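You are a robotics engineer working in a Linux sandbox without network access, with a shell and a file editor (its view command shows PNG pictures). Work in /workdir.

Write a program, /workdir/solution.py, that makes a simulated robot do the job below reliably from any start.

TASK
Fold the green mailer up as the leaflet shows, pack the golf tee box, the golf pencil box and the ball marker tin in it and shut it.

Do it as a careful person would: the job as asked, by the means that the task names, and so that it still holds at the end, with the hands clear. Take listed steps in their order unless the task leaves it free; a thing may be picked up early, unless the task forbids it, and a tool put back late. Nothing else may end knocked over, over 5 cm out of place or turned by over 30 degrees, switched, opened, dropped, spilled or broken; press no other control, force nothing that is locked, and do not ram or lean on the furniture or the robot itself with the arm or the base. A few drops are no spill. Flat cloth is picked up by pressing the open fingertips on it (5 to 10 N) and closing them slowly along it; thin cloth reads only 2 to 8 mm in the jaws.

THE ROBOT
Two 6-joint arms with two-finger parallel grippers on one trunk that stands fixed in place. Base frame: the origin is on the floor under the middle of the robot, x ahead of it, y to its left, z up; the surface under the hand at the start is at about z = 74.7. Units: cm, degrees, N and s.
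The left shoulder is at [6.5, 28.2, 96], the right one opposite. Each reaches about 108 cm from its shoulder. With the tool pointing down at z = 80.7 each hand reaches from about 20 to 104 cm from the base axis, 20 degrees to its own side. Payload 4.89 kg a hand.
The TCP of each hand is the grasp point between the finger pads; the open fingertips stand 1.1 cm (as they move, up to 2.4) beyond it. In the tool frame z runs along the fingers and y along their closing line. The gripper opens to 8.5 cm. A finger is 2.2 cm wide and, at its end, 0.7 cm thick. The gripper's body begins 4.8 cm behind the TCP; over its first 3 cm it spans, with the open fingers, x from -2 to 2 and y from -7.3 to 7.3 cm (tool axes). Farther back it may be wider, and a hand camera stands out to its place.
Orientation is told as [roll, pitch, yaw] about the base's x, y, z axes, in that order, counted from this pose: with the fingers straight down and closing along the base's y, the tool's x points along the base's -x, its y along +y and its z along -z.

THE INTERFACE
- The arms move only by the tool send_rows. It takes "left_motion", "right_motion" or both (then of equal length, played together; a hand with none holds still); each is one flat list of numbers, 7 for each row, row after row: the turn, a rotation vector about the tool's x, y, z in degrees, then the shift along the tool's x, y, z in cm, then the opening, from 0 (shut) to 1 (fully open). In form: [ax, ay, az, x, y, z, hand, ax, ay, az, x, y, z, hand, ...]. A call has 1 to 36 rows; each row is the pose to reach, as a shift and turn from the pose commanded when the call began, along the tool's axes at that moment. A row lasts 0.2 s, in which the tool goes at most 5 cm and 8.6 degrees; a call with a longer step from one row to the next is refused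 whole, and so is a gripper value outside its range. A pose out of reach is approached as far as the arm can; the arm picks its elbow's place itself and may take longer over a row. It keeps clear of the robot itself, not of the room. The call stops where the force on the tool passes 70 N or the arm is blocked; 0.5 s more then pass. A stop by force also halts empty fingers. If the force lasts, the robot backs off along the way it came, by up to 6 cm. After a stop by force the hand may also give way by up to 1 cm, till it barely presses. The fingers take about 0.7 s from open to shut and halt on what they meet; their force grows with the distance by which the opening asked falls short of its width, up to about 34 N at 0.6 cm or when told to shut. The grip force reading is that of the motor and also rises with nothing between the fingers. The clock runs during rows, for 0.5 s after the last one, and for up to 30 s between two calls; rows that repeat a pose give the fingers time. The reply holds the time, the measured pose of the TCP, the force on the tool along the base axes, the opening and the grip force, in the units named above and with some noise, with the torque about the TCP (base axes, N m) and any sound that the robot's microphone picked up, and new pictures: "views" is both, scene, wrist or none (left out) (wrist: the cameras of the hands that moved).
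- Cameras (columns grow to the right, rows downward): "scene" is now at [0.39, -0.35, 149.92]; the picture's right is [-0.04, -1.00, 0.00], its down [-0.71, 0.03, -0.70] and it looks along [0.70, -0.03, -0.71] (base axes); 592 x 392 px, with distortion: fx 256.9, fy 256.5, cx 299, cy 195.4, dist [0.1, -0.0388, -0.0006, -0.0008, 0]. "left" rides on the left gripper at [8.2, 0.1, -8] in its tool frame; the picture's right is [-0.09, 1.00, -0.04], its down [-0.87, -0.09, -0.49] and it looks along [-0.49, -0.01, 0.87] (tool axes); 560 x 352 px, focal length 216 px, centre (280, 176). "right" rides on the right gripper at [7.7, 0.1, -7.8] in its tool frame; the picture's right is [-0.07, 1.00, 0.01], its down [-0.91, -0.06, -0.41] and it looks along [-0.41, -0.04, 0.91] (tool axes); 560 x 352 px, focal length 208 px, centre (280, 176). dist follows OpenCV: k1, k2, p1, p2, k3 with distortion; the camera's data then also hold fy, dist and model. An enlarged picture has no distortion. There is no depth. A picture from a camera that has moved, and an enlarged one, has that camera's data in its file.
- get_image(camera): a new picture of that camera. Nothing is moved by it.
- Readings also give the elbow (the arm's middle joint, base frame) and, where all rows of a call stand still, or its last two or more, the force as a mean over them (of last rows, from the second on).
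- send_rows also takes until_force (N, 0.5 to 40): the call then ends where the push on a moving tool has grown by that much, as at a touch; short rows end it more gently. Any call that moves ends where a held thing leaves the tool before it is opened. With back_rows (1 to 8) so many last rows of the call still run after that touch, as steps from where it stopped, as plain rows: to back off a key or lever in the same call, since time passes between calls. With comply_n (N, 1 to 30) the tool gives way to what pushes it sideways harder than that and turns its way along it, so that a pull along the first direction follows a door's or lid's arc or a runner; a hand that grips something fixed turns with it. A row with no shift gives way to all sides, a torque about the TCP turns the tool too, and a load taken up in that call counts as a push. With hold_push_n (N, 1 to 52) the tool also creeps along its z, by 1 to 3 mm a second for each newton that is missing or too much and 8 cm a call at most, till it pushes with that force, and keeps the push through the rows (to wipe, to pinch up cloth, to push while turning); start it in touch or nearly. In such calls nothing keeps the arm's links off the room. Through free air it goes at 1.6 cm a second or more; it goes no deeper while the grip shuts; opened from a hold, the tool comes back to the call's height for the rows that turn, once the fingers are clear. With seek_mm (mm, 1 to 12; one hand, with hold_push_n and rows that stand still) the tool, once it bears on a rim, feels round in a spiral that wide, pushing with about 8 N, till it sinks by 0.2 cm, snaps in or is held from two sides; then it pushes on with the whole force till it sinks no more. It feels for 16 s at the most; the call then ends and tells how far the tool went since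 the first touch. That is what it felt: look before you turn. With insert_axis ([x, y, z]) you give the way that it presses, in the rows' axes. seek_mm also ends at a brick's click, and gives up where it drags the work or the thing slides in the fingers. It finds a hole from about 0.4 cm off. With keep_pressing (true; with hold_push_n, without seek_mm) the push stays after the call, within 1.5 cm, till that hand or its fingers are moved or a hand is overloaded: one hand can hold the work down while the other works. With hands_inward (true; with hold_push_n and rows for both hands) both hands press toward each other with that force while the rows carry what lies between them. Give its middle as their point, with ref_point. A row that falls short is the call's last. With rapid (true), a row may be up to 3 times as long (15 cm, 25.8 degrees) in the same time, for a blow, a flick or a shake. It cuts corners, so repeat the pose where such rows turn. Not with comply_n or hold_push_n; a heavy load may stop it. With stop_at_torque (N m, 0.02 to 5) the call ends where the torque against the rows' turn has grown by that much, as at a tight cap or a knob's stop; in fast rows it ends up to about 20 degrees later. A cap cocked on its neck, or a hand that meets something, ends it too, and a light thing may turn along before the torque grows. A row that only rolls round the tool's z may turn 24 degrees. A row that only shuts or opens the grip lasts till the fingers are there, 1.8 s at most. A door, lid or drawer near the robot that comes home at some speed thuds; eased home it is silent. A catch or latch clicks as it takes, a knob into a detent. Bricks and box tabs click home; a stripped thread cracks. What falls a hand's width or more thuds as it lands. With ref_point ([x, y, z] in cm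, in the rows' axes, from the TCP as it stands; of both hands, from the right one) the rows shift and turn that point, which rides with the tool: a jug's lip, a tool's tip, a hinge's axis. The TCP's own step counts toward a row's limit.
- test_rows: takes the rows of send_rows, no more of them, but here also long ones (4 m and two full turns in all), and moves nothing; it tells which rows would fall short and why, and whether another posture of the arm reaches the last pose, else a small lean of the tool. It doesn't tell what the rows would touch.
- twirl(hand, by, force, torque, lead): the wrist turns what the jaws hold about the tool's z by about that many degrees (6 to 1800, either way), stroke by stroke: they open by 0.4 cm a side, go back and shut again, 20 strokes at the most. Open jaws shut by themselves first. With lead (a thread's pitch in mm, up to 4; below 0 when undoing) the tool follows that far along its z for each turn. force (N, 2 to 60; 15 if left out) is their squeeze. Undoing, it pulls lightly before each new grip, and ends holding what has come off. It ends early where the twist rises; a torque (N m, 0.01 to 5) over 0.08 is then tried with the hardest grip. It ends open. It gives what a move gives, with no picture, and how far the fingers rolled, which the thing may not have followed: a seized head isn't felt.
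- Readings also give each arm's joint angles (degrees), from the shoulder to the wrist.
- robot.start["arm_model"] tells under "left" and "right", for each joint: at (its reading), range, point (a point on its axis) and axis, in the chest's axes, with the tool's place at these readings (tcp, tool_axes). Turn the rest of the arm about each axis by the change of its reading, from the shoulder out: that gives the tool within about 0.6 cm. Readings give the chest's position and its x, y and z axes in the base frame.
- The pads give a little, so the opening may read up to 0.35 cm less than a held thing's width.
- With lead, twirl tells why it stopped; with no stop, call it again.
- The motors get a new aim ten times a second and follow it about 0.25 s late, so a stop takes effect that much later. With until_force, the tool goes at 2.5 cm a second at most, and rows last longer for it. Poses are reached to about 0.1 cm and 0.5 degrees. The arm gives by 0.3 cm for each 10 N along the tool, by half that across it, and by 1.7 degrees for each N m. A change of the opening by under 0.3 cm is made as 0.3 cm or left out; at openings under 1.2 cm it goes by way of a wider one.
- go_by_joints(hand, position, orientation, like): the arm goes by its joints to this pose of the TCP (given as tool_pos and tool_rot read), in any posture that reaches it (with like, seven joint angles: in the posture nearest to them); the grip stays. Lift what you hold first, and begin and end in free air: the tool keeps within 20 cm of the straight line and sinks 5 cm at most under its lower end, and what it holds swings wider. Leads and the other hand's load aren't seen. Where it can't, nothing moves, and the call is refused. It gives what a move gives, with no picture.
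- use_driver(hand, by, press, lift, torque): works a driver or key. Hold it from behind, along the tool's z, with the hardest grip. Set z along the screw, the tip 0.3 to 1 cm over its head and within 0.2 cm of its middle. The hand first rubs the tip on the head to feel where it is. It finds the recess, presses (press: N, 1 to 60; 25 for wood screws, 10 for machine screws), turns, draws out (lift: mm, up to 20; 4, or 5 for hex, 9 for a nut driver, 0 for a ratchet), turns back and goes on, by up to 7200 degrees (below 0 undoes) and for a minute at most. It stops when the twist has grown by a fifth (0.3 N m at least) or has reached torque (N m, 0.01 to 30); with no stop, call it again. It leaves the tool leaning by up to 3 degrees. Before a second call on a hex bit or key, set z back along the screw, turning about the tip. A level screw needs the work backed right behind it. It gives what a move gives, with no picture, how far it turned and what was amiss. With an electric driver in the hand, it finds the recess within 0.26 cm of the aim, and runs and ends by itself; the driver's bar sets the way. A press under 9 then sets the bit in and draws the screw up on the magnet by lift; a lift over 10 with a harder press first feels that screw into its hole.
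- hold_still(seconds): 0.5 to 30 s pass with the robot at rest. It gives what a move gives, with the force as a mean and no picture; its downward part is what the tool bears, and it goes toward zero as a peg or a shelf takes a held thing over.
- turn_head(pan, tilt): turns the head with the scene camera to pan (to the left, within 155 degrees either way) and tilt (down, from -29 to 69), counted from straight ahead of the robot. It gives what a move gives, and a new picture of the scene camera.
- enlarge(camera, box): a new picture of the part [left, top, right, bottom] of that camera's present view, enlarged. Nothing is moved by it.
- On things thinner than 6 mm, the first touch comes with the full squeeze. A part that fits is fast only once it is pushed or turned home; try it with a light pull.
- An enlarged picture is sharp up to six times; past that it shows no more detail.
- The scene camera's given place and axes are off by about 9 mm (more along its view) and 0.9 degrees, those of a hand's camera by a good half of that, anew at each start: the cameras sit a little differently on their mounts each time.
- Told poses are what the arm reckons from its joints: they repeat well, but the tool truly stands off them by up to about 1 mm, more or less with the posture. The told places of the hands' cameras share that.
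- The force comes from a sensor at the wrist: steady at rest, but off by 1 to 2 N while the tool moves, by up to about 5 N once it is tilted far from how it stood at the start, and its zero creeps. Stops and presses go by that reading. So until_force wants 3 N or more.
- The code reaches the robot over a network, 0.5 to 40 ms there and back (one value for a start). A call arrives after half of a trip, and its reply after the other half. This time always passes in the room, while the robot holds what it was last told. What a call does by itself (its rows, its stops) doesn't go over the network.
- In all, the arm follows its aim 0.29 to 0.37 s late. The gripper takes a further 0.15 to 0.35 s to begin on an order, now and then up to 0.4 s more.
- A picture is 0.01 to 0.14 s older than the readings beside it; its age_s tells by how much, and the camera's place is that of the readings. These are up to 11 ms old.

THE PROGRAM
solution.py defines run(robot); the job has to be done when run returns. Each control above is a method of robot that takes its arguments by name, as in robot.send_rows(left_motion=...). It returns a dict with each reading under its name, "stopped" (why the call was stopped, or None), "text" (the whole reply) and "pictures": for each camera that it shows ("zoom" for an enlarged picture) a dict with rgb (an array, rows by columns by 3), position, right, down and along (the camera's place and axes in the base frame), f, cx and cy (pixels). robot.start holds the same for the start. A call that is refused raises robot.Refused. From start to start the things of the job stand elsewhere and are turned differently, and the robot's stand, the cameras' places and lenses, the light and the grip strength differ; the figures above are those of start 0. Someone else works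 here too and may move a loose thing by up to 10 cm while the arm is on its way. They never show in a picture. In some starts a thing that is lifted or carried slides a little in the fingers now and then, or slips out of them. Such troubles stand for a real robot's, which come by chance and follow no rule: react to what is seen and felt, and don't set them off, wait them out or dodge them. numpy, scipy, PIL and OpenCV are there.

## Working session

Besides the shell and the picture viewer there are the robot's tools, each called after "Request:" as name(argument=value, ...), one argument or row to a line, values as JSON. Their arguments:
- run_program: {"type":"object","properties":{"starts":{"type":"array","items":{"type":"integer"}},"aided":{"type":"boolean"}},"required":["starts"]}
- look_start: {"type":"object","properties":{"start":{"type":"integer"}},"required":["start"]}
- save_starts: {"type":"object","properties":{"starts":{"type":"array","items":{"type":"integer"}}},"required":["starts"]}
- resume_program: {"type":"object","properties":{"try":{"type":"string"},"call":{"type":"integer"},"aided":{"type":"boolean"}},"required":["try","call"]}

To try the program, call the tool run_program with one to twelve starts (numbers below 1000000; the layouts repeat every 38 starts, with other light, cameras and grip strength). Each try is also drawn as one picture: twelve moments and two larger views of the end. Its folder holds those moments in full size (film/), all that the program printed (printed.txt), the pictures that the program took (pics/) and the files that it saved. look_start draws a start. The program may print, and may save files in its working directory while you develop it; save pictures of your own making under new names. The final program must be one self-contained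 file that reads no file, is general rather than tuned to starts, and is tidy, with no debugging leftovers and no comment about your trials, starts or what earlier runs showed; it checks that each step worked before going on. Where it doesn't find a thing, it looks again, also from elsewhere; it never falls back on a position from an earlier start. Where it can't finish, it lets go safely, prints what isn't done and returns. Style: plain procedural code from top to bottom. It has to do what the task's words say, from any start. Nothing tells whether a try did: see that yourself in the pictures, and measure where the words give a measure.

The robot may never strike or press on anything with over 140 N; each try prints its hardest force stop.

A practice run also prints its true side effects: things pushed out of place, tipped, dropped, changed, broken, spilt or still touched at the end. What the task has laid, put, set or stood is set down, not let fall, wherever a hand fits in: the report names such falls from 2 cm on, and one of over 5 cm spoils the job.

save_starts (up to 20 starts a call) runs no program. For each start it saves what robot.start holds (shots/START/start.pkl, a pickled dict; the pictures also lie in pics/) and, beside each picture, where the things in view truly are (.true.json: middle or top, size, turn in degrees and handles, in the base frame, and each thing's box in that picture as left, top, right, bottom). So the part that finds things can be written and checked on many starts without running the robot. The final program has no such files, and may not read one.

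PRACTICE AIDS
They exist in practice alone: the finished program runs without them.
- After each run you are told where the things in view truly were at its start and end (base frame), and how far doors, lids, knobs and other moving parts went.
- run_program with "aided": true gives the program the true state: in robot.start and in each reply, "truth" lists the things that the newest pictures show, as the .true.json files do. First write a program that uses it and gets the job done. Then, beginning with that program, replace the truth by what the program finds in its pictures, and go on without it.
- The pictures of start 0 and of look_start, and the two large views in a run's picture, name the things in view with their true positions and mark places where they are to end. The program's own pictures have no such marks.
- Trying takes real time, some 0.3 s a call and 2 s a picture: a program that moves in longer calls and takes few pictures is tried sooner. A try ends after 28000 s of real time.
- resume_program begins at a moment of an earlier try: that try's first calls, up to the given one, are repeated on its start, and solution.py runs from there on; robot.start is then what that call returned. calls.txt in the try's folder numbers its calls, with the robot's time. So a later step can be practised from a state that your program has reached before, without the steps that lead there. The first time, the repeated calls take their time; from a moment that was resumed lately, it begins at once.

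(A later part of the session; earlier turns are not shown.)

```bash
cd /workdir && cat src/e_pack.py src/g_run.py
```

```text
# ---------------------------------------------------------------- finding the golf things

TIN, TEES, PENCILS = 'ball marker tin', 'golf tee box', 'golf pencil box'
SIZES = {TIN: (5.0, 5.0, 1.7), TEES: (8.7, 4.6, 1.8), PENCILS: (9.4, 3.4, 1.6)}
WORDS = {TEES: (('GOLF', 0.08, 0.49), ('TEES', 0.535, 0.92)), PENCILS: (('GOLF', 0.08, 0.39), ('PENCILS', 0.425, 0.92))}
LEAST_SCORE = {TIN: 0.85, TEES: 0.65, PENCILS: 0.7}
TRAY_FLOOR, TRAY_RIM = 0.5, 1.0


def top_face(name, slant):
    """A box's printed words and stripe, or the tin's outline as it looks from a camera at this slant."""
    face = np.zeros((200, 200), np.uint8)
    if name == TIN:
        foot = 100 + np.clip(slant[:2], -1.5, 1.5) * [1, -1] * 70 * SIZES[TIN][2] / SIZES[TIN][0]
        return cv2.line(face, (100, 100), (int(foot[0]), int(foot[1])), 255, 140)
    face[144:158] = 255
    for word, start, end in WORDS[name]:
        ink = cv2.putText(np.zeros((80, 400), np.uint8), word, (5, 60), cv2.FONT_HERSHEY_SIMPLEX, 2, 255, 7)
        left, top, width, height = cv2.boundingRect(ink)
        area = face[47:93, int(200 * start):int(200 * end)]
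        area[:] = cv2.resize(ink[top:top + height, left:left + width], area.shape[::-1], interpolation=cv2.INTER_AREA)
    return face


def marks(name, view, grid, cell):
    """The same kind of marks as the picture shows them on a level grid; for the tin at several limits of blue."""
    red, green, blue = cv2.split(cv2.GaussianBlur(resample(view, view['rgb'], grid).astype(np.float32), (3, 3), 0))
    window = np.ones((int(0.7 / cell) | 1,) * 2)
    if name == TIN:
        blueness = cv2.morphologyEx((blue - np.maximum(red, 0.85 * green)) / (blue + red + 30), cv2.MORPH_CLOSE, window)
        return [3 * np.clip(blueness - limit, 0, 0.06) for limit in (-0.01, 0.06, 0.13, 0.22)]
    paper, paper_blue = (cv2.morphologyEx(channel, cv2.MORPH_CLOSE, window) for channel in (red, blue))
    yellow = paper - paper_blue
    right_colour = yellow > 30 if name == PENCILS else yellow < 0.3 * (paper + paper_blue + 80)
    return [np.minimum((paper - red) / (paper + 20), 0.3) * right_colour]


def match(name, view, middle, reach, yaws, scales, cell):
    """The best place for a thing's top near middle for each of these turns and sizes, the best one first."""
    half = reach + 6.5
    down, along = np.mgrid[-half:half:cell, -half:half:cell]
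    grain = 0.012 * (np.indices(down.shape).sum(0) % 2).astype(np.float32)
    size = np.array(SIZES[name][:2]) / (0.7 if name == TIN else 1) / cell
    sight = eye(view)[0] - middle
    full = top_face(name, sight / sight[2]).astype(np.float32)
    faces = [cv2.GaussianBlur(cv2.resize(full, tuple(np.round(size * scale).astype(int)), interpolation=cv2.INTER_AREA),
                              (0, 0), 1.3) for scale in scales]
    places = []
    for yaw in yaws:
        grid = middle + np.dstack([along, -down, 0 * down]) @ turn_z(yaw).T
        images = [cv2.GaussianBlur(image, (0, 0), 1) + grain for image in marks(name, view, grid, cell)]
        for seen, face in itertools.product(images, faces):
            scores = cv2.matchTemplate(seen, face, cv2.TM_CCOEFF_NORMED)
            if name != TIN:
                words = cv2.matchTemplate(seen, face[:int(0.6 * len(face))], cv2.TM_CCOEFF_NORMED)[:len(scores)]
                stripe = cv2.matchTemplate(seen, face[int(0.5 * len(face)):], cv2.TM_CCOEFF_NORMED)[-len(scores):]
                scores = (scores + np.minimum(words, stripe)) / 2
            _, score, _, (column, row) = cv2.minMaxLoc(scores)
            top = (grid[row, column] + grid[row + face.shape[0] - 1, column + face.shape[1] - 1]) / 2
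            length, width = SIZES[name][:2] * np.divide(face.shape[::-1], size)
            places.append(dict(score=score, top=top, yaw=yaw, length=length, width=width))
    return sorted(places, key=lambda place: -place['score'])


def spot(name, view, middle, reach):
    """Search a picture for a thing whose top lies at the height of middle; None if it is not there."""
    steps = np.arange(0.9, 1.11, 0.02)
    if name == TIN:
        found = match(name, view, match(name, view, middle, reach, [0], [1], 0.16)[0]['top'], 0, [0], steps, 0.07)[0]
    else:
        guesses = match(name, view, middle, reach, range(0, 360, 6), [0.95, 1.05], 0.16)[:8]
        guesses += match(name, view, guesses[0]['top'], 4, guesses[0]['yaw'] + np.array([174, 180, 186]), [0.95, 1.05], 0.16)[:1]
        found = max((match(name, view, guess['top'], 0, guess['yaw'] + np.array([-2, 2]), steps[1::2], 0.1)[0]
                     for guess in guesses), key=lambda guess: guess['score'])
        found = match(name, view, found['top'], 0, found['yaw'] + np.arange(-3, 4, 1.5),
                      [(a, b) for a in steps for b in (0.94, 1, 1.06)], 0.07)[0]
    told(name, view['camera'], found, view)  #DBG
    return dict(found, view=view) if found['score'] > LEAST_SCORE[name] else None


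def spot_near(name, camera, middle, reach):
    area = middle + (reach + 5) * np.array([(1, 0, 0), (-1, 0, 0), (0, 1, 0), (0, -1, 0)])
    return spot(name, zoom(camera, area, 0), middle, reach)


def spot_inside(name):
    """Look into the mailer for a thing on its floor or on top of another thing."""
    for v in (0, 1.5):
        go('right', *[pose([0, v, z], aim(180, 270, 4 + 4 * v), OPEN) for z in (16, 13 - 2 * v)])
        wait(0.5)
        view = zoom('right', to_base([(u, v, 2) for u in (-8, 8) for v in (-5.5, 5.5)]))
        for layer in (0, 1.7):
            found = spot(name, view, to_base([0, 0, CARD + layer + SIZES[name][2]]), 6)
            if found and is_inside(found):
                return found
    return None


def is_inside(found):
    return np.all(np.abs(to_mailer(found['top'])[:2]) < (8, 5.5))


def find_thing(name):
    """Look where things were last seen and all over the table, with the head and then from the hand."""
    height = model['z'] + TRAY_FLOOR + SIZES[name][2]
    last = state['seen'].get(name) or state['seen'].get(TIN)
    areas = [(*last['top'][:2], 16)] if last else []
    areas += [(62, -17, 28), (*to_base([14, 0, 0])[:2], 20), (42, -15, 18), (82, -15, 18), (62, -45, 25)]
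    for camera in ('scene', 'right'):
        for x, y, reach in areas:
            if camera == 'right':
                go('right', (np.array([x - 3, y, height + 28]), turn_z(-90) @ aim(180, 270, 25), OPEN))
                wait(0.5)
            found = spot_near(name, camera, np.array([x, y, height]), reach)
            if found and not is_inside(found):
                state['seen'][name] = found
                return found
    raise RuntimeError('the %s was not found' % name)


# ---------------------------------------------------------------- packing

# For each thing: the hand's lean that clears the upright lid; how far from its middle it is gripped, how deep,
# and how deep where a finger must stay above the tray's rim; the side of the mailer that it goes to and its v
# there, which leaves room for the tuck and the wings.
LEAN = {TIN: 17, TEES: 8, PENCILS: 8}
GRIP_SHIFT = {TIN: 0, TEES: 1, PENCILS: 1.5}
GRIP_DEPTH = {TIN: 1.2, TEES: 1.3, PENCILS: 0.85}
RIM_DEPTH = {TIN: 0.7, TEES: 0.92, PENCILS: 0.75}
SLOT = {TIN: (1, 2.6), TEES: (-1, 0.4), PENCILS: (0, 0.7)}


def finger_spots(found, heading, shift, gap):
    """Three points under each finger, this far from the thing's sides."""
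    spots = [(shift + along, side * (found['width'] / 2 + gap), 0) for along in (-1.1, 0, 1.1) for side in (-1, 1)]
    return np.array(spots) @ turn_z(model['yaw'] + heading).T + [*found['top'][:2], model['z'] + TRAY_RIM]


def past_rim(found, heading, shift, gap):
    """True if wood shows under one finger, so that it would pinch the tray's rim along with the thing."""
    image = cv2.GaussianBlur(found['view']['rgb'].astype(np.float32), (0, 0), 2)
    red, _, blue = resample(found['view'], image, finger_spots(found, heading, shift, gap)[None])[0].T
    return np.ptp(np.sort((red - blue) / (red + blue + 20))[2:]) > 0.09


def choose_grip(name, found, attempt):
    """The heading of the wrist and the shift along the thing that leave the fingers most room."""
    def merit(grip):
        heading, shift = grip
        fingers = finger_spots(found, heading, shift, 1.3)
        room = [(np.abs((fingers - other['top']) @ turn_z(other['yaw']))[:, :2] - (other['length'] / 2, other['width'] / 2)).max(1).min()
                for key, other in state['seen'].items() if key != name]
        room.append(0 if name == TIN and past_rim(found, heading, shift, 1.7) else 0.8)
        change = (0, 0, 1, -1)[attempt % 4]
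        return min(room) - abs(heading - 270 - 50 * change) / 300 - abs(shift - GRIP_SHIFT[name] - change) / 10

    if name == TIN:
        return max(((heading, 0) for heading in range(225, 405, 15)), key=merit)
    return max((((found['yaw'] - model['yaw'] - 45) % 180 + 225, shift) for shift in np.arange(-1.5, 2.1, 0.5)), key=merit)


def holds_thing():
    return opening('right') > max(1.2, state['right'][2] + 0.08) and state['reading']['right_grasp_force'] > 2


def over_thing(name, found, heading, shift, z, width):
    tip = to_mailer(found['top']) + turn_z(heading) @ [shift, 0, z]
    return pose(tip, aim(heading - 90, heading, LEAN[name]), width)


def home_in(name, found, attempt):
    """Hover over a thing until two looks agree on its place; the height changes in case of glare."""
    for height in (14, 4, 8, 4, 12, 4):
        heading, shift = choose_grip(name, found, attempt)
        go('right', over_thing(name, found, heading, shift, height, OPEN))
        wait(0.5)
        seen = spot_near(name, 'right', found['top'], max(5, height - 2)) or spot_near(name, 'scene', found['top'], 12)
        if seen:
            moved = np.linalg.norm(seen['top'] - found['top'])
            found = state['seen'][name] = seen
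            if height < 14 and moved < 1:
                heading += 0 if name == TIN else (found['yaw'] - model['yaw'] - heading + 90) % 180 - 90
                return found, heading, shift
    raise RuntimeError('the %s is no longer there' % name)


def pick_up(name, found, attempt):
    """Take a thing gently across its width; returns how it is held."""
    def over(z, width):
        return over_thing(name, found, heading, shift, z, width)

    if is_inside(found):
        heading, shift = choose_grip(name, found, attempt)
    else:
        found, heading, shift = home_in(name, found, attempt)
    depth = RIM_DEPTH[name] if past_rim(found, heading, shift, 1.3) else GRIP_DEPTH[name] + 0.25 * (attempt > 1)
    width = max(found['width'], SIZES[name][1]) + 1.2
    go('right', *[over(max(4, fingertip('right')[2] - 3), width)] * 4, over(1.5, width))
    go('right', over(-depth, width), step=0.4, until_force=5)
    depth = to_mailer(found['top'])[2] - fingertip('right')[2]
    if depth < 0.55:
        raise RuntimeError('the fingers did not get down beside the %s' % name)
    # The tin takes a firm grip. The cartons bear little, so the jaws close a millimetre more each time until they lag behind.
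    for grip in [3.8] if name == TIN else np.arange(SIZES[name][1] + 0.1, SIZES[name][1] - 1.2, -0.1):
        go('right', *[over(-depth, grip + 0.6)] * 3, *[over(-depth, grip)] * 3)
        if opening('right') > grip + 0.27 and state['reading']['right_grasp_force'] > 9:
            break
    held = dict(width=opening('right') + 0.1, grip=grip, depth=depth, shift=shift)
    show('gripped %.2f %.1fN c%.2f h%.0f s%.1f' % (depth, state['reading']['right_grasp_force'], grip, heading, shift))  #DBG
    if not holds_thing():
        raise RuntimeError('the %s is not between the fingers' % name)
    go('right', over(1.5, grip), step=1)
    print(' lifted', force('right'), D['T'].get('gift tray', {}).get('centre'), D['T'].get('gift tray', {}).get('tilt'))  #DBG
    return held


def gap_for_pencils(width):
    """The u between the packed tees and tin that leaves room for a finger beside the tees."""
    left, right = (to_mailer(state['seen'][name]['top'])[0] - SLOT[name][0] * state['seen'][name]['width'] / 2
                   for name in (TEES, TIN))
    return np.clip(right - width / 2 - np.clip((right - left - width - 1.3) / 2, 0.1, 0.5), -2, 2)


def stow(name, held):
    """Set the thing down in the mailer. The tin is pushed to the right, the tees to the left, and the pencils go between."""
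    def at(u, v, z, width=held['grip'], roll=0, finger=0):
        tool = turn_x(LEAN[name]) @ turn_y(roll) @ aim(180)
        return pose([u, v, z], tool, width, (0, -finger * width / 2, 0))

    def carry(*path, **options):
        go('right', *path, **options)
        if not holds_thing():
            raise RuntimeError('the %s slipped out of the fingers' % name)

    side, middle = SLOT[name]
    entry = max(middle - 0.9, -0.1)
    u, v = side * 1.5 or gap_for_pencils(held['width']), entry - held['shift']
    floor = CARD + SIZES[name][2] - held['depth']
    start, way = fingertip('right'), [state['right']]
    if not is_inside(state['seen'][name]):
        if start[0] > 24:
            way += [at(22, np.clip(start[1], -8, 0), start[2]), at(17, v - 1, 9.5)]
        else:
            way += [(way[0][0] + UP * (9.5 - start[2]), *way[0][1:])]
        carry(*way[1:], step=2)
        carry(at(u, v, 9.5), step=2)
        found = name != TIN and spot(name, take_picture('right'), to_base([u, entry, 9.7 + held['depth']]), 2)
        slid = to_mailer(found['top'])[1] - entry if found else 0
        if abs(slid) > 0.5:
            v = np.clip(v - slid, -2.6, 1.4)
    # The height at which the way down ends tells whether the thing met a wall or another thing, or a finger did.
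    for change in (0.4, -0.8, 0):
        carry(at(u, v, floor - 0.4), step=0.4, until_force=4)
        z = fingertip('right')[2]
        show('down %.2f/%.2f u %.2f v %.2f' % (z, floor, u, v))  #DBG
        if z < floor + 0.8 or not change:
            break
        carry(at(u, v, z + 0.2))
        u, v = (u, v + change) if z > floor + 4 else (u - 0.3, v) if z > floor + 1.55 else (u + 0.2, v)
        carry(at(u, v, z + 0.2))
    if z > floor + 4:
        carry(at(u, v, 9.5), *way[::-1], step=2)
        raise RuntimeError('the %s does not go into the mailer' % name)
    carry(at(u, v, z + 0.15), at(u, v + middle - entry, z + 0.15), step=0.3)
    v, width = v + middle - entry, held['width'] + 0.4
    go('right', *[at(u, v, z + 0.1, width)] * 4)
    if side and z < floor + 1.1:
        # The inner finger pushes; the hand rolls so that the outer one rises over the thing.
        limit = 7.8 if name == TIN else np.clip(sum(thing['width'] for thing in state['seen'].values()) - 6, 6.8, 7.15)
        edges = np.linspace(u - side * width / 2, side * (limit - held['width']), 8)
        widths = [width, width, *np.linspace(width, 3.4, 6)]
        go('right', *[at(edge, middle, CARD + 0.65, w, -side * np.degrees(np.arcsin(rise / w)), -side)
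                      for edge, w, rise in zip(edges, widths, [0.5, 1.1] + [1.65] * 6)], step=0.4, spin=4)
        show('pushed')  #DBG
        u, v, width = 0, middle, 3.4
        go('right', at(side * 0.7, v, 3.2, width, -side * 18), step=1)
    go('right', at(u, v, max(4.5, z), width), at(u, v, 12, width), step=1.5)


def pack(name):
    found = None
    for attempt in range(6):
        show('== pack %s %d' % (name, attempt))  #DBG
        try:
            stow(name, pick_up(name, found or find_thing(name), attempt))
            set_down = True
        except RuntimeError as trouble:
            print('pack the %s: %s' % (name, trouble))
            show('TROUBLE'); snap()  #DBG
            let_go()
            look()
            set_down = False
        found = spot_inside(name)
        look()
        if found:
            state['seen'][name] = found
            u, v, _ = to_mailer(found['top'])
            askew = 0 if name == TIN else abs((found['yaw'] - model['yaw']) % 180 - 90)
            if set_down or attempt > 3 or abs(u) > 1.8 or abs(v) > 2.3 or askew > 15:
                return
    raise RuntimeError('could not pack the ' + name)


# ---------------------------------------------------------------- the job

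def let_go():
    """Set down what is held, open the fingers a little and draw both hands back and up."""
    for hand in HANDS:
        try:
            if hand == 'right' and holds_thing():
                go(hand, (state[hand][0] - UP * fingertip(hand)[2], *state[hand][1:]), step=0.4, until_force=4)
            position, axes = measured(hand)
            width = min(OPEN, opening(hand) + 1.2)
            clear = position - axes[:, 2] * np.clip(model['z'] + 28 - position[2], 1, 14)
            go(hand, *[(position + UP * 0.2, axes, width)] * 4, (clear, axes, width), step=2)
        except (RuntimeError, state['robot'].Refused) as trouble:
            print('The %s hand could not draw back: %s' % (hand, trouble))


def try_step(name, action, *arguments):
    try:
        action(*arguments)
    except RuntimeError as trouble:
        print('%s: %s' % (name, trouble))
        show('TROUBLE'); snap()  #DBG
        let_go()


def make_room(stage):
    """Move the mailer to where the next steps suit the arms and clear the other things."""
    state['stage'] = stage
    goal = choose_place(stage)
    for _ in range(3):
        if place_cost(stage, here()) < place_cost(stage, goal) + 1 or np.all(np.abs(here() - goal) < (1.5, 1.5, 6)):
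            return
        show('== move the mailer %d' % _)  #DBG
        try_step('move the mailer', drag_to, goal)
        look()


def keep_in_reach():
    """Fetch the mailer back if it has got to where the arms cannot work on it."""
    if overreach(state['stage'], here()) > 2.5:
        if model['front wall'] < 45:
            place_blank()
        else:
            make_room(state['stage'])


def work(name, action, is_done, folds, tries=6):
    """Carry out one step and look at the result, again if need be."""
    for attempt in range(tries):
        keep_in_reach()
        show('== %s %d' % (name, attempt))  #DBG
        try_step(name, action, attempt)
        look(*[fold for fold in folds if fold not in state['locked']])
        if is_done():
            return
    raise RuntimeError('could not ' + name)


def fold_tray():
    work('raise the front wall', fold_front_wall, lambda: model['front wall'] > 64, ['front wall'])
    work('raise the back wall', fold_back_wall, lambda: model['back wall'] > 77, ['back wall'])
    make_room('sides')
    for hand in HANDS:
        ears = [hand + ' front ear', hand + ' back ear']
        work('fold the %s ears' % hand, lambda attempt: fold_ears(hand, attempt),
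             lambda: min(model[ear] for ear in ears) > 62, ears)
    for hand in ('right', 'left'):
        work('lock the %s side' % hand, lambda attempt: fold_side(hand, attempt),
             lambda: hand + ' inner wall' in state['locked'], side_folds(hand))
    make_room('lid')


def close_mailer():
    for hand in HANDS:
        work('fold the %s wing' % hand, lambda attempt: fold_wing(hand, attempt), lambda: model[hand + ' wing'] > 76, [hand + ' wing'])
    work('fold the tuck', fold_tuck, lambda: model['tuck'] > 33, ['tuck'])
    work('shut the lid', shut_lid, lambda: state.get('lid down') and model['lid'] > 85, ['lid', 'tuck'], 3)


def run(robot):
    state.clear()
    state.update(robot=robot, reading=robot.start, clicks=0, pinching=None, stage='walls', lens={}, locked={}, seen={})
    model.clear()
    model.update({key: 0.0 for key in [*PANELS, *PLACE]}, z=75.0)
    for hand in HANDS:
        state[hand] = (*measured(hand), min(OPEN, opening(hand)))
        state['lens'][hand] = dict(robot.start['pictures'][hand], camera=hand, hand=measured(hand))
    spy()  #DBG
    try:
        place_blank()
        fold_tray()
        for name in SIZES:
            find_thing(name)
        for name in SIZES:
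            keep_in_reach()
            pack(name)
        things('packed')  #DBG
        close_mailer()
    except (RuntimeError, robot.Refused) as trouble:
        let_go()
        print('Not finished: %s' % trouble)
```

```bash
cd /workdir && cat src/a_base.py src/z_dbg.py; dev/b.sh ../dev/r9.py; tail -5 solution.py
```

```text
"""Fold the green mailer, pack the three golf things in it and shut it.

Places on the mailer are given in its own frame: u to its right, v to its back and z up
from the table, with the origin under the middle of its base. Units are cm, degrees and N.
"""
import itertools
import re

import cv2
import numpy as np
from scipy.spatial.transform import Rotation

HANDS = ('left', 'right')
SIDE = {'left': -1, 'right': 1}
OTHER = {'left': 'right', 'right': 'left'}
OUTWARD = {'left': 180, 'right': 0}
UP = np.array([0.0, 0.0, 1.0])
DOWN = np.diag([-1.0, 1.0, -1.0])
OPEN = 8.5
CARD = 0.3

state = {}   # the robot, its newest readings and the pose last commanded to each hand
model = {}   # the mailer's place, its fold angles and the cameras' mounting errors


# ---------------------------------------------------------------- geometry

def turn(vector):
    return cv2.Rodrigues(np.radians(np.asarray(vector, float)))[0]


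def turn_x(angle):
    return turn([angle, 0, 0])


def turn_y(angle):
    return turn([0, angle, 0])


def turn_z(angle):
    return turn([0, 0, angle])


def cos_sin(angle):
    return np.cos(np.radians(angle)), np.sin(np.radians(angle))


def to_base(points, place=model):
    return np.asarray(points, float) @ turn_z(place['yaw']).T + [place['x'], place['y'], place['z']]


def to_mailer(points):
    return (np.asarray(points, float) - to_base([0, 0, 0])) @ turn_z(model['yaw'])


def tip_length(width):
    """How far the fingertips stand beyond the TCP at this opening."""
    return np.sqrt(5.715 ** 2 - (width / 2 - 0.544) ** 2) - 3.25


def tip_reach(tool, direction, half=(1.1, 0.42)):
    """How far the end face of the shut fingers extends from its middle in this direction."""
    return np.abs(tool.T @ direction)[:2] @ half


def aim(closing, toward=0, lean=0):
    """Tool axes that close along one azimuth, with the wrist leaning toward another."""
    c, s = cos_sin(toward)
    return turn([-s * lean, c * lean, 0]) @ turn_z(closing - 90) @ DOWN


def pose(tip, tool, width=0, offset=(0, 0, 0)):
    """Hand pose that puts the point between the fingertips (plus a tool offset) at a mailer place."""
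    axes = turn_z(model['yaw']) @ tool
    return to_base(tip) - axes @ (UP * tip_length(width) + offset), axes, width


def swing_twist(axes):
    """Split tool axes into a lean (a level rotation vector) and a turn about the upright."""
    wrist = -axes[:, 2]
    level = np.cross(UP, wrist)
    size = np.linalg.norm(level)
    swing = level / max(size, 1e-9) * np.degrees(np.arctan2(size, wrist[2]))
    rest = turn(-swing) @ axes @ DOWN
    return swing + UP * np.degrees(np.arctan2(rest[1, 0], rest[0, 0]))


# ---------------------------------------------------------------- motion

def measured(hand):
    reading = state['reading']
    axes = Rotation.from_euler('xyz', reading[hand + '_tool_rot'], degrees=True).as_matrix() @ DOWN
    return np.array(reading[hand + '_tool_pos'], float), axes


def opening(hand):
    return state['reading'][hand + '_grip_width']


def force(hand):
    return np.array(state['reading'][hand + '_contact_force']) @ turn_z(model['yaw'])


def fingertip(hand):
    position, axes = measured(hand)
    return to_mailer(position + axes[:, 2] * tip_length(opening(hand)))


def wait(seconds):
    state['reading'] = state['robot'].hold_still(seconds=seconds)


def in_rows(paths, step, spin):
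    """Cut the hands' paths into equally many rows of limited length and turn."""
    rows = {hand: [] for hand in paths}
    last = {hand: state[hand] for hand in paths}
    for index in range(max(len(path) for path in paths.values())):
        legs, count = {}, 1
        for hand, path in paths.items():
            goal = path[min(index, len(path) - 1)]
            start, end = (np.r_[p[0], swing_twist(p[1]), p[2]] for p in (last[hand], goal))
            change = end - start
            swing = np.hypot(change[3], change[4])
            angle = 1.05 * (0.6 * swing + max(abs(change[5]), 0.4 * swing))
            count = max(count, int(np.ceil(max(np.linalg.norm(change[:3]) / step, angle / spin))))
            legs[hand], last[hand] = (start, end), goal
        for hand, (start, end) in legs.items():
            for q in np.linspace(start, end, count + 1)[1:]:
                rows[hand].append((q[:3], turn([q[3], q[4], 0]) @ turn_z(q[5]) @ DOWN, q[6]))
    return rows


def check_pinch():
    """A pinch on the card ends when the fingers are opened; losing it before that is an error."""
    hand = state['pinching']
    if hand and (state[hand][2] > 0 or opening(hand) < 0.1):
        state['pinching'] = None
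        if state[hand][2] == 0:
            raise RuntimeError('the card slipped out of the fingers')


def move(paths, step=4.0, spin=8.0, **options):
    """Play a list of poses for one or both hands. True if the move ended early at a touch."""
    whole = in_rows(paths, step, spin)
    log_rows(whole)  #DBG
    to_go = max(map(len, whole.values()))
    while to_go:
        rows = in_rows({hand: whole[hand][-to_go:] for hand in whole}, 1.01 * step, 1.01 * spin)
        motions = {}
        for hand in rows:
            origin, frame, _ = state[hand]
            motions[hand + '_motion'] = [
                float(value) for position, axes, width in rows[hand][:36]
                for value in (*Rotation.from_matrix(frame.T @ axes).as_rotvec(degrees=True),
                              *(position - origin) @ frame, np.clip(width / OPEN, 0, 1))]
        reading = state['reading'] = state['robot'].send_rows(**motions, **options)
        state['clicks'] += sum(line.count('click') for line in reading['text'].split('\n') if 'heard' in line)
        # A call ends at a stop and at a row that falls short; the next one starts from where the hands then are.
        stop = reading['stopped']
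        last_row = re.search(r'in row (\d+)', stop) if stop else re.search(r'out of reach.*?row (\d+)', reading['text'])
        done = int(last_row[1]) if last_row else 36
        for hand in HANDS:
            if hand in rows:
                state[hand] = rows[hand][:done][-1]
            if stop or hand + ' hand out of reach' in reading['text']:
                whole.setdefault(hand, [state[hand]])
                state[hand] = (*measured(hand), state[hand][2])
        check_pinch()
        if stop and 'held thing left' not in stop:
            if 'until_force' in options:
                return True
            raise RuntimeError('a move was ' + stop)
        rest = max(len(rows[hand][done:]) for hand in rows)
        to_go = min(max(rest, 1), to_go) if stop else min(rest, to_go - 1)
    return False


def go(hand, *path, **options):
    return move({hand: path}, **options)


def lookout(hand):
    """Resting pose beside and above the mailer, from which the hand's camera sees all of it."""
    return pose([SIDE[hand] * 21, 0, 26], aim(180, OUTWARD[hand], 32))


def park():
    move({hand: [lookout(hand)] for hand in HANDS})


# ---- debugging
import pickle, builtins
np.set_printoptions(precision=2, suppress=True, linewidth=200)
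D = dict(calls=0, T={}, fresh=[], n=0)
def print(*a):
    with open('log.txt', 'a') as f: f.write(' '.join(' '.join(str(x) for x in a).split()) + '\n')
def note(r):
    tr = r.get('truth') or []
    for t in tr: D['T'][t['name'].replace('green mailer ', '').replace('lid wing', 'wing').replace(' flap', '')] = dict(t, at=D['calls'])
    for l in r.get('text', '').split('\n'):
        if 'heard' in l or 'short' in l: print('  >>#%d' % D['calls'], l[:230])
    if r.get('stopped') and 'held thing' not in r['stopped'] and D.get('warn', 1): print('  STOP#%d' % D['calls'], r['stopped'][:90])
class Spy:
    def __init__(s, r): s.r = r; s.Refused = r.Refused
    def __getattr__(s, k):
        def f(**a):
            r = getattr(s.r, k)(**a); D['calls'] += 1; D['warn'] = a.get('until_force', 99) > 5; note(r); return r
        return f
def spy(): note(state['robot'].start); state['robot'] = Spy(state['robot']); D['z'] = D['T'].get('green mailer', {}).get('foot_top_z', [0])[0]
def short(n): return ''.join(w[0] for w in n.split()).upper()
def fresh(): return {k: t for k, t in D['T'].items() if t['at'] > D['calls']-3}
def show(tag):
    s = '%s #%d' % (tag, D['calls'])
    if tag.startswith('=='): D['phase'] = tag[3:-2]
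    else:
        for h in HANDS: s += ' %s%.2f F%s' % (h[0].upper(), opening(h), ','.join('%.0f' % x for x in force(h)))
        m = D['T'].get('green mailer')
        if m: s += ' M%s,%.0f t%s' % (','.join('%.1f' % x for x in to_mailer(m['centre'])[:2]), m['yaw']-model['yaw'], m['tilt'])
        s += ' ' + ' '.join('%s=%.0f' % (short(n), t['now']) for n, t in fresh().items() if t['at'] == D['calls'] and abs(t.get('now', 0)) > 2.5 and (abs(t['now']-90) > 5.5 or n in ('lid', 'tuck')))
    print(s)
def compare(tag, views):
    m = D['T'].get('green mailer'); T = fresh()
    s = '%s #%d t%.0f at %s ag %.2f' % (tag, D['calls'], state['reading']['time'], ','.join('%.1f' % model[k] for k in PLACE), agreement(views, model))
    if m: s += ' err %s,%.1f z%.2f' % (','.join('%.2f' % x for x in to_mailer(m['centre'])[:2]), m['yaw']-model['yaw'], D['z']-model['z'])
    for n in PANELS:
        t = T.get(n, {}).get('now', model[n])
        if abs(t-model[n]) > 4 or 5 < abs(t) < 85 or t > 95: s += ' %s=%.0f' % (short(n), model[n]) + ('/%.0f' % t if n in T else '')
    print(s); pickle.dump((dict(model), {k: v for k, v in state.items() if k not in ('robot', 'reading')}, D['calls'], D['z']), open('st%03d.pkl' % D['calls'], 'wb'))
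    ims = []
    for v in views:
        im = v['rgb'].copy(); d = draw(v, model, im.shape[1::-1]); im[cv2.Canny((d*127+128).astype('u1'), 100, 200) > 0] = (255, 0, 255); k = 350/im.shape[0]
        ims.append(cv2.resize(im, (int(im.shape[1]*k), 350), interpolation=cv2.INTER_AREA))
    cv2.imwrite('fit%03d.jpg' % D['calls'], np.hstack(ims)[..., ::-1])
def keep(tag, views, *a):
    pickle.dump(([{k: x for k, x in v.items() if k not in ('green', 'known', 'tint')} for v in views], dict(model), a, fresh(), {k: v for k, v in state.items() if 'tint' in k}), open('%s%03d.pkl' % (tag, D['calls']), 'wb'))
def snap(): zoom('scene', to_base([(-20, -10, 0), (20, -10, 0), (-20, 10, 15), (20, 10, 15)]), 0)
def things(tag):
    m = D['T'].get('green mailer')
    if m: print(tag, *['%s u %.2f..%.2f v %.2f..%.2f y%.0f z%.2f t%s |' % (n[5:8], c[0]-t['size'][1]/2, c[0]+t['size'][1]/2, c[1]-t['size'][0]/2, c[1]+t['size'][0]/2, (t['yaw']-m['yaw']) % 180-90 if n != TIN else 0, t['foot_top_z'][0]-D['z'], t['tilt'])
        for n in SIZES for t in [D['T'][n]] for c in [(np.array(t['centre'])-m['centre']) @ turn_z(m['yaw'])]])
def restore(robot, path):
    m, s, D['calls'], z = pickle.load(open(path, 'rb')); model.update(m); state.update(s, robot=robot, reading=robot.start, pinching=None); spy(); D['z'] = z; wait(.5)
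def told(name, tag, f, view):
    t = D['T'].get(name); s = ' %s #%d %.2f at %s %.0f LW %.1f,%.1f' % (tag, D['calls'], f['score'], to_mailer(f['top'])[:2], (f['yaw']-model['yaw']) % 180, f['length'], f['width'])
    if t: s += ' err %s %.0f true %s age %d' % (to_mailer([*t['centre'][:2], t['foot_top_z'][1]])-to_mailer(f['top']), (t['yaw']-f['yaw']+90) % 180-90 if name != TIN else 0, t['size'][:2], D['calls']-t['at']) + (' tilt %s' % t['tilt'] if t['tilt'] else '')
    print(s); im = view['rgb'].copy()
    q = f['top'] + np.array([(-1, -1, 0), (1, -1, 0), (1, 1, 0), (-1, 1, 0)])*[f['length']/2, f['width']/2, 0] @ turn_z(f['yaw']).T
    cv2.polylines(im, [project(view, q).astype('i4')], True, (255, 0, 255)); cv2.imwrite('it%03d.jpg' % D['calls'], im[..., ::-1]); keep('it', [view], name, t, f)
def log_rows(r):
    with open('rows.pkl', 'ab') as f: pickle.dump((D.get('phase'), {h: [(to_mailer(p), turn_z(-model['yaw']) @ a, w) for p, a, w in r[h]] for h in r}), f)
def run(robot):
    restore(robot, '/workdir/runs/061_start37/st197.pkl')
    for name in SIZES: find_thing(name)
    for name in SIZES: pack(name)
    things('packed')
```

Request:
resume_program(
  try="061_start37",
  call=197,
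  aided=true,
)

```text
start 37: the program ran to its end; ended at 638 s after 93 calls; force stops 0; side effects: none; picture: runs/063_start37/film.png
truly, at the start (base frame, cm): green mailer middle [76.5, 24.1, 75.6], turned -70.0 degrees; golf tee box middle [68.2, -25.6, 76.7], turned -175.0 degrees; green mailer inside top [76.8, 24.2, 75.7], turned -70.0 degrees; golf pencil box middle [69.1, -15.3, 76.6], turned -156.0 degrees; ball marker tin middle [67.5, -7.4, 76.7], turned 109.0 degrees; green mailer front wall middle [67.7, 21.0, 75.6], turned to 0.0 degrees (shut 90.0, open 0.0); green mailer left front ear middle [64.1, 31.4, 75.6], turned to -0.0 degrees (shut 90.0, open 0.0); green mailer left outer wall middle [72.2, 35.9, 75.6], turned to -0.0 degrees (shut 90.0, open 0.0); green mailer left wall top middle [70.9, 39.6, 75.6], turned to 0.0 degrees (shut 90.0, open 0.0); green mailer right front ear middle [71.6, 10.6, 75.6], turned to -0.0 degrees (shut 90.0, open 0.0); green mailer left inner wall middle [69.6, 43.3, 75.6], turned to 0.0 degrees (shut 90.0, open 0.0); gift tray middle [69.2, -16.6, 76.0], turned 2.0 degrees; green mailer back wall middle [85.2, 27.3, 75.6], turned to -0.0 degrees (shut 90.0, open 0.0); green mailer left back ear middle [81.4, 37.6, 75.6], turned to 0.0 degrees (shut 90.0, open 0.0); green mailer right outer wall middle [80.7, 12.3, 75.6], turned to -0.0 degrees (shut 90.0, open 0.0); green mailer right wall top middle [82.0, 8.6, 75.6], turned to 0.0 degrees (shut 90.0, open 0.0)
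truly, at the end (base frame, cm): green mailer middle [65.0, 16.7, 75.6], turned -88.0 degrees; golf tee box middle [65.6, 21.4, 76.6], turned -179.0 degrees; green mailer inside top [65.4, 16.7, 75.7], turned -88.0 degrees; golf pencil box middle [66.0, 16.2, 76.5], turned -178.0 degrees; ball marker tin middle [67.9, 11.9, 76.6], turned 36.0 degrees; green mailer right lid wing middle [71.1, 6.5, 88.3], turned to 0.2 degrees (shut 90.0, open 0.0); green mailer left lid wing middle [70.4, 27.3, 88.3], turned to -0.0 degrees (shut 90.0, open 0.0); green mailer tuck flap middle [70.7, 16.9, 97.1], turned to 0.7 degrees (shut 90.0, open 0.0); green mailer right wall top middle [65.3, 8.2, 82.9], turned to 88.3 degrees (shut 90.0, open 0.0); green mailer left wall top middle [64.7, 25.2, 82.9], turned to 86.4 degrees (shut 90.0, open 0.0); green mailer lid middle [70.7, 16.9, 88.4], turned to 0.5 degrees (shut 90.0, open 0.0); green mailer right outer wall middle [65.3, 7.9, 79.3], turned to 89.6 degrees (shut 90.0, open 0.0); green mailer left outer wall middle [64.7, 25.6, 79.3], turned to 89.6 degrees (shut 90.0, open 0.0); green mailer right inner wall middle [65.3, 8.6, 79.3], turned to 91.1 degrees (shut 90.0, open 0.0); green mailer right back ear middle [68.5, 8.3, 79.1], turned to 89.5 degrees (shut 90.0, open 0.0); green mailer left inner wall middle [64.7, 24.9, 79.3], turned to 93.1 degrees (shut 90.0, open 0.0)
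truly, parts that move: green mailer front wall turns from 90 (shut) to 0 (open) degrees: 0 at the start, 0 to 140.6 on the way, 90 at the end; green mailer left front ear turns from 90 (shut) to 0 (open) degrees: -0 at the start, -11.3 to 146.5 on the way, 89.5 at the end; green mailer left outer wall turns from 90 (shut) to 0 (open) degrees: -0 at the start, -0.1 to 90.3 on the way, 89.6 at the end; green mailer left wall top turns from 90 (shut) to 0 (open) degrees: 0 at the start, 0 to 98 on the way, 86.4 at the end; green mailer right front ear turns from 90 (shut) to 0 (open) degrees: -0 at the start, -11.3 to 151.5 on the way, 89.5 at the end; green mailer left inner wall turns from 90 (shut) to 0 (open) degrees: 0 at the start, 0 to 109.8 on the way, 93.1 at the end; green mailer back wall turns from 90 (shut) to 0 (open) degrees: -0 at the start, -0 to 150.8 on the way, 89.4 at the end; green mailer left back ear turns from 90 (shut) to 0 (open) degrees: 0 at the start, -39.3 to 141.8 on the way, 89.5 at the end
```

```bash
cd /workdir && cat runs/063_start37/log.txt | cut -c1-220
```

```text
scene #199 0.97 at [23.97 1. ] 88 LW 5.1,5.1 err [ 0.46 0.42 -0.02] 0 true [4.9, 4.9] age 0
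scene #200 0.88 at [42.11 1.23] 92 LW 9.2,4.6 err [ 0.54 0.23 -0.12] 1 true [9.3, 5.0] age 0
scene #201 0.93 at [32. 2.6] 111 LW 8.8,3.2 err [ 0.39 0.13 -0.12] 0 true [8.9, 3.2] age 0
== pack ball marker tin 0 #201
scene #202 0.97 at [23.94 1.04] 88 LW 5.3,5.3 err [ 0.49 0.38 -0.02] 0 true [4.9, 4.9] age 0
right #205 0.99 at [24.23 1.22] 88 LW 4.6,4.6 err [ 0.2 0.2 -0.02] 0 true [4.9, 4.9] age 0
right #208 0.97 at [24.39 1.21] 88 LW 4.8,4.8 err [ 0.05 0.21 -0.02] 0 true [4.9, 4.9] age 0
gripped 1.16 31.8N c3.80 h345 s0.0 #211 L0.00 F-2,-1,-1 R4.77 F1,-0,0 M0.2,-0.2,-0 t0
lifted [ 0.68 -0.62 -1.3 ] [69.2, -16.6, 76.0] 0
down 0.87/0.84 u 1.50 v 1.70 #215 L0.00 F-2,-1,-0 R4.77 F1,0,1 M0.2,-0.2,-0 t0
pushed #218 L0.00 F-1,-1,-1 R3.45 F-1,1,1 M0.4,-0.2,-0 t0
right #223 0.98 at [4.99 2.57] 88 LW 5.0,5.0 err [ 0.27 -0.06 0.08] 0 true [4.9, 4.9] age 0
look #228 t536 at 65.2,16.8,-88.1 ag 0.94 err 0.21,-0.21,0.1 z-0.02 RWT=84/88
== pack golf tee box 0 #228
scene #229 0.89 at [41.97 1.35] 92 LW 9.2,4.9 err [ 0.53 0.21 -0.12] 1 true [9.3, 5.0] age 0
right #232 0.70 at [42.27 1.55] 92 LW 9.4,4.9 err [ 0.22 0.01 -0.12] 1 true [9.3, 5.0] age 0
right #235 0.85 at [42.25 1.53] 92 LW 9.2,4.6 err [ 0.25 0.03 -0.12] 1 true [9.3, 5.0] age 0
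gripped 0.97 9.5N c4.60 h272 s1.0 #239 L0.00 F-2,-1,-0 R4.92 F1,-0,-0 M0.2,-0.2,0 t0
lifted [ 0. 0.1 -1.1] [69.2, -16.6, 76.0] 0
right #243 0.88 at [-1.72 -0.22] 90 LW 9.0,4.6 err [ 0.24 0.27 -0.29] 0 true [9.3, 5.0] age 0
down 1.17/1.13 u -1.50 v -1.10 #244 L0.00 F-2,-1,-0 R4.92 F0,-0,0 M0.2,-0.2,0 t0
pushed #247 L0.00 F-2,-2,-0 R3.45 F1,-1,-0 M0.1,-0.2,0 t0
right #252 0.89 at [-4.44 0.63] 89 LW 9.2,4.9 err [ 0.28 -0.09 -0.02] 2 true [9.3, 5.0] age 0
look #257 t582 at 65.2,16.9,-88.1 ag 0.89 err 0.18,-0.22,0.1 z-0.02 RWT=84/88
== pack golf pencil box 0 #257
scene #258 0.93 at [31.85 2.7 ] 112 LW 8.8,3.2 err [ 0.45 0.13 -0.12] 0 true [8.9, 3.2] age 0
right #261 0.93 at [32.08 2.8 ] 112 LW 8.8,3.2 err [ 0.22 0.03 -0.12] 0 true [8.9, 3.2] age 0
right #264 0.94 at [32.08 2.84] 112 LW 8.8,3.2 err [ 0.22 -0.01 -0.12] 0 true [8.9, 3.2] age 0
gripped 0.69 15.8N c2.80 h292 s1.5 #274 L0.00 F-2,-1,1 R3.15 F0,-1,-1 M0.2,-0.2,0 t0
lifted [ 0.4 -0.01 -1. ] [69.2, -16.6, 76.0] 0
right #278 0.84 at [ 0.53 -0.44] 90 LW 8.7,3.2 err [ 0.16 0.31 -0.31] 0 true [8.9, 3.2] age 0
down 1.56/1.21 u 0.68 v -1.60 #279 L0.00 F-1,-0,0 R3.15 F2,-2,3 M0.2,-0.2,0 t0
right #285 0.92 at [0.47 0.86] 90 LW 8.8,3.2 err [ 0.24 -0.09 -0.02] 0 true [8.9, 3.2] age 0
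look #290 t638 at 65.2,16.9,-88.1 ag 0.83 err 0.20,-0.24,0.1 z-0.02 RWT=84/88
packed mar u 2.45..7.35 v 0.28..5.18 y0 z0.30 t0 | tee u -7.18..-2.18 v -3.89..5.41 y-1 z0.30 t0 | pen u -1.07..2.13 v -3.47..5.43 y0 z0.30 t0 |
```

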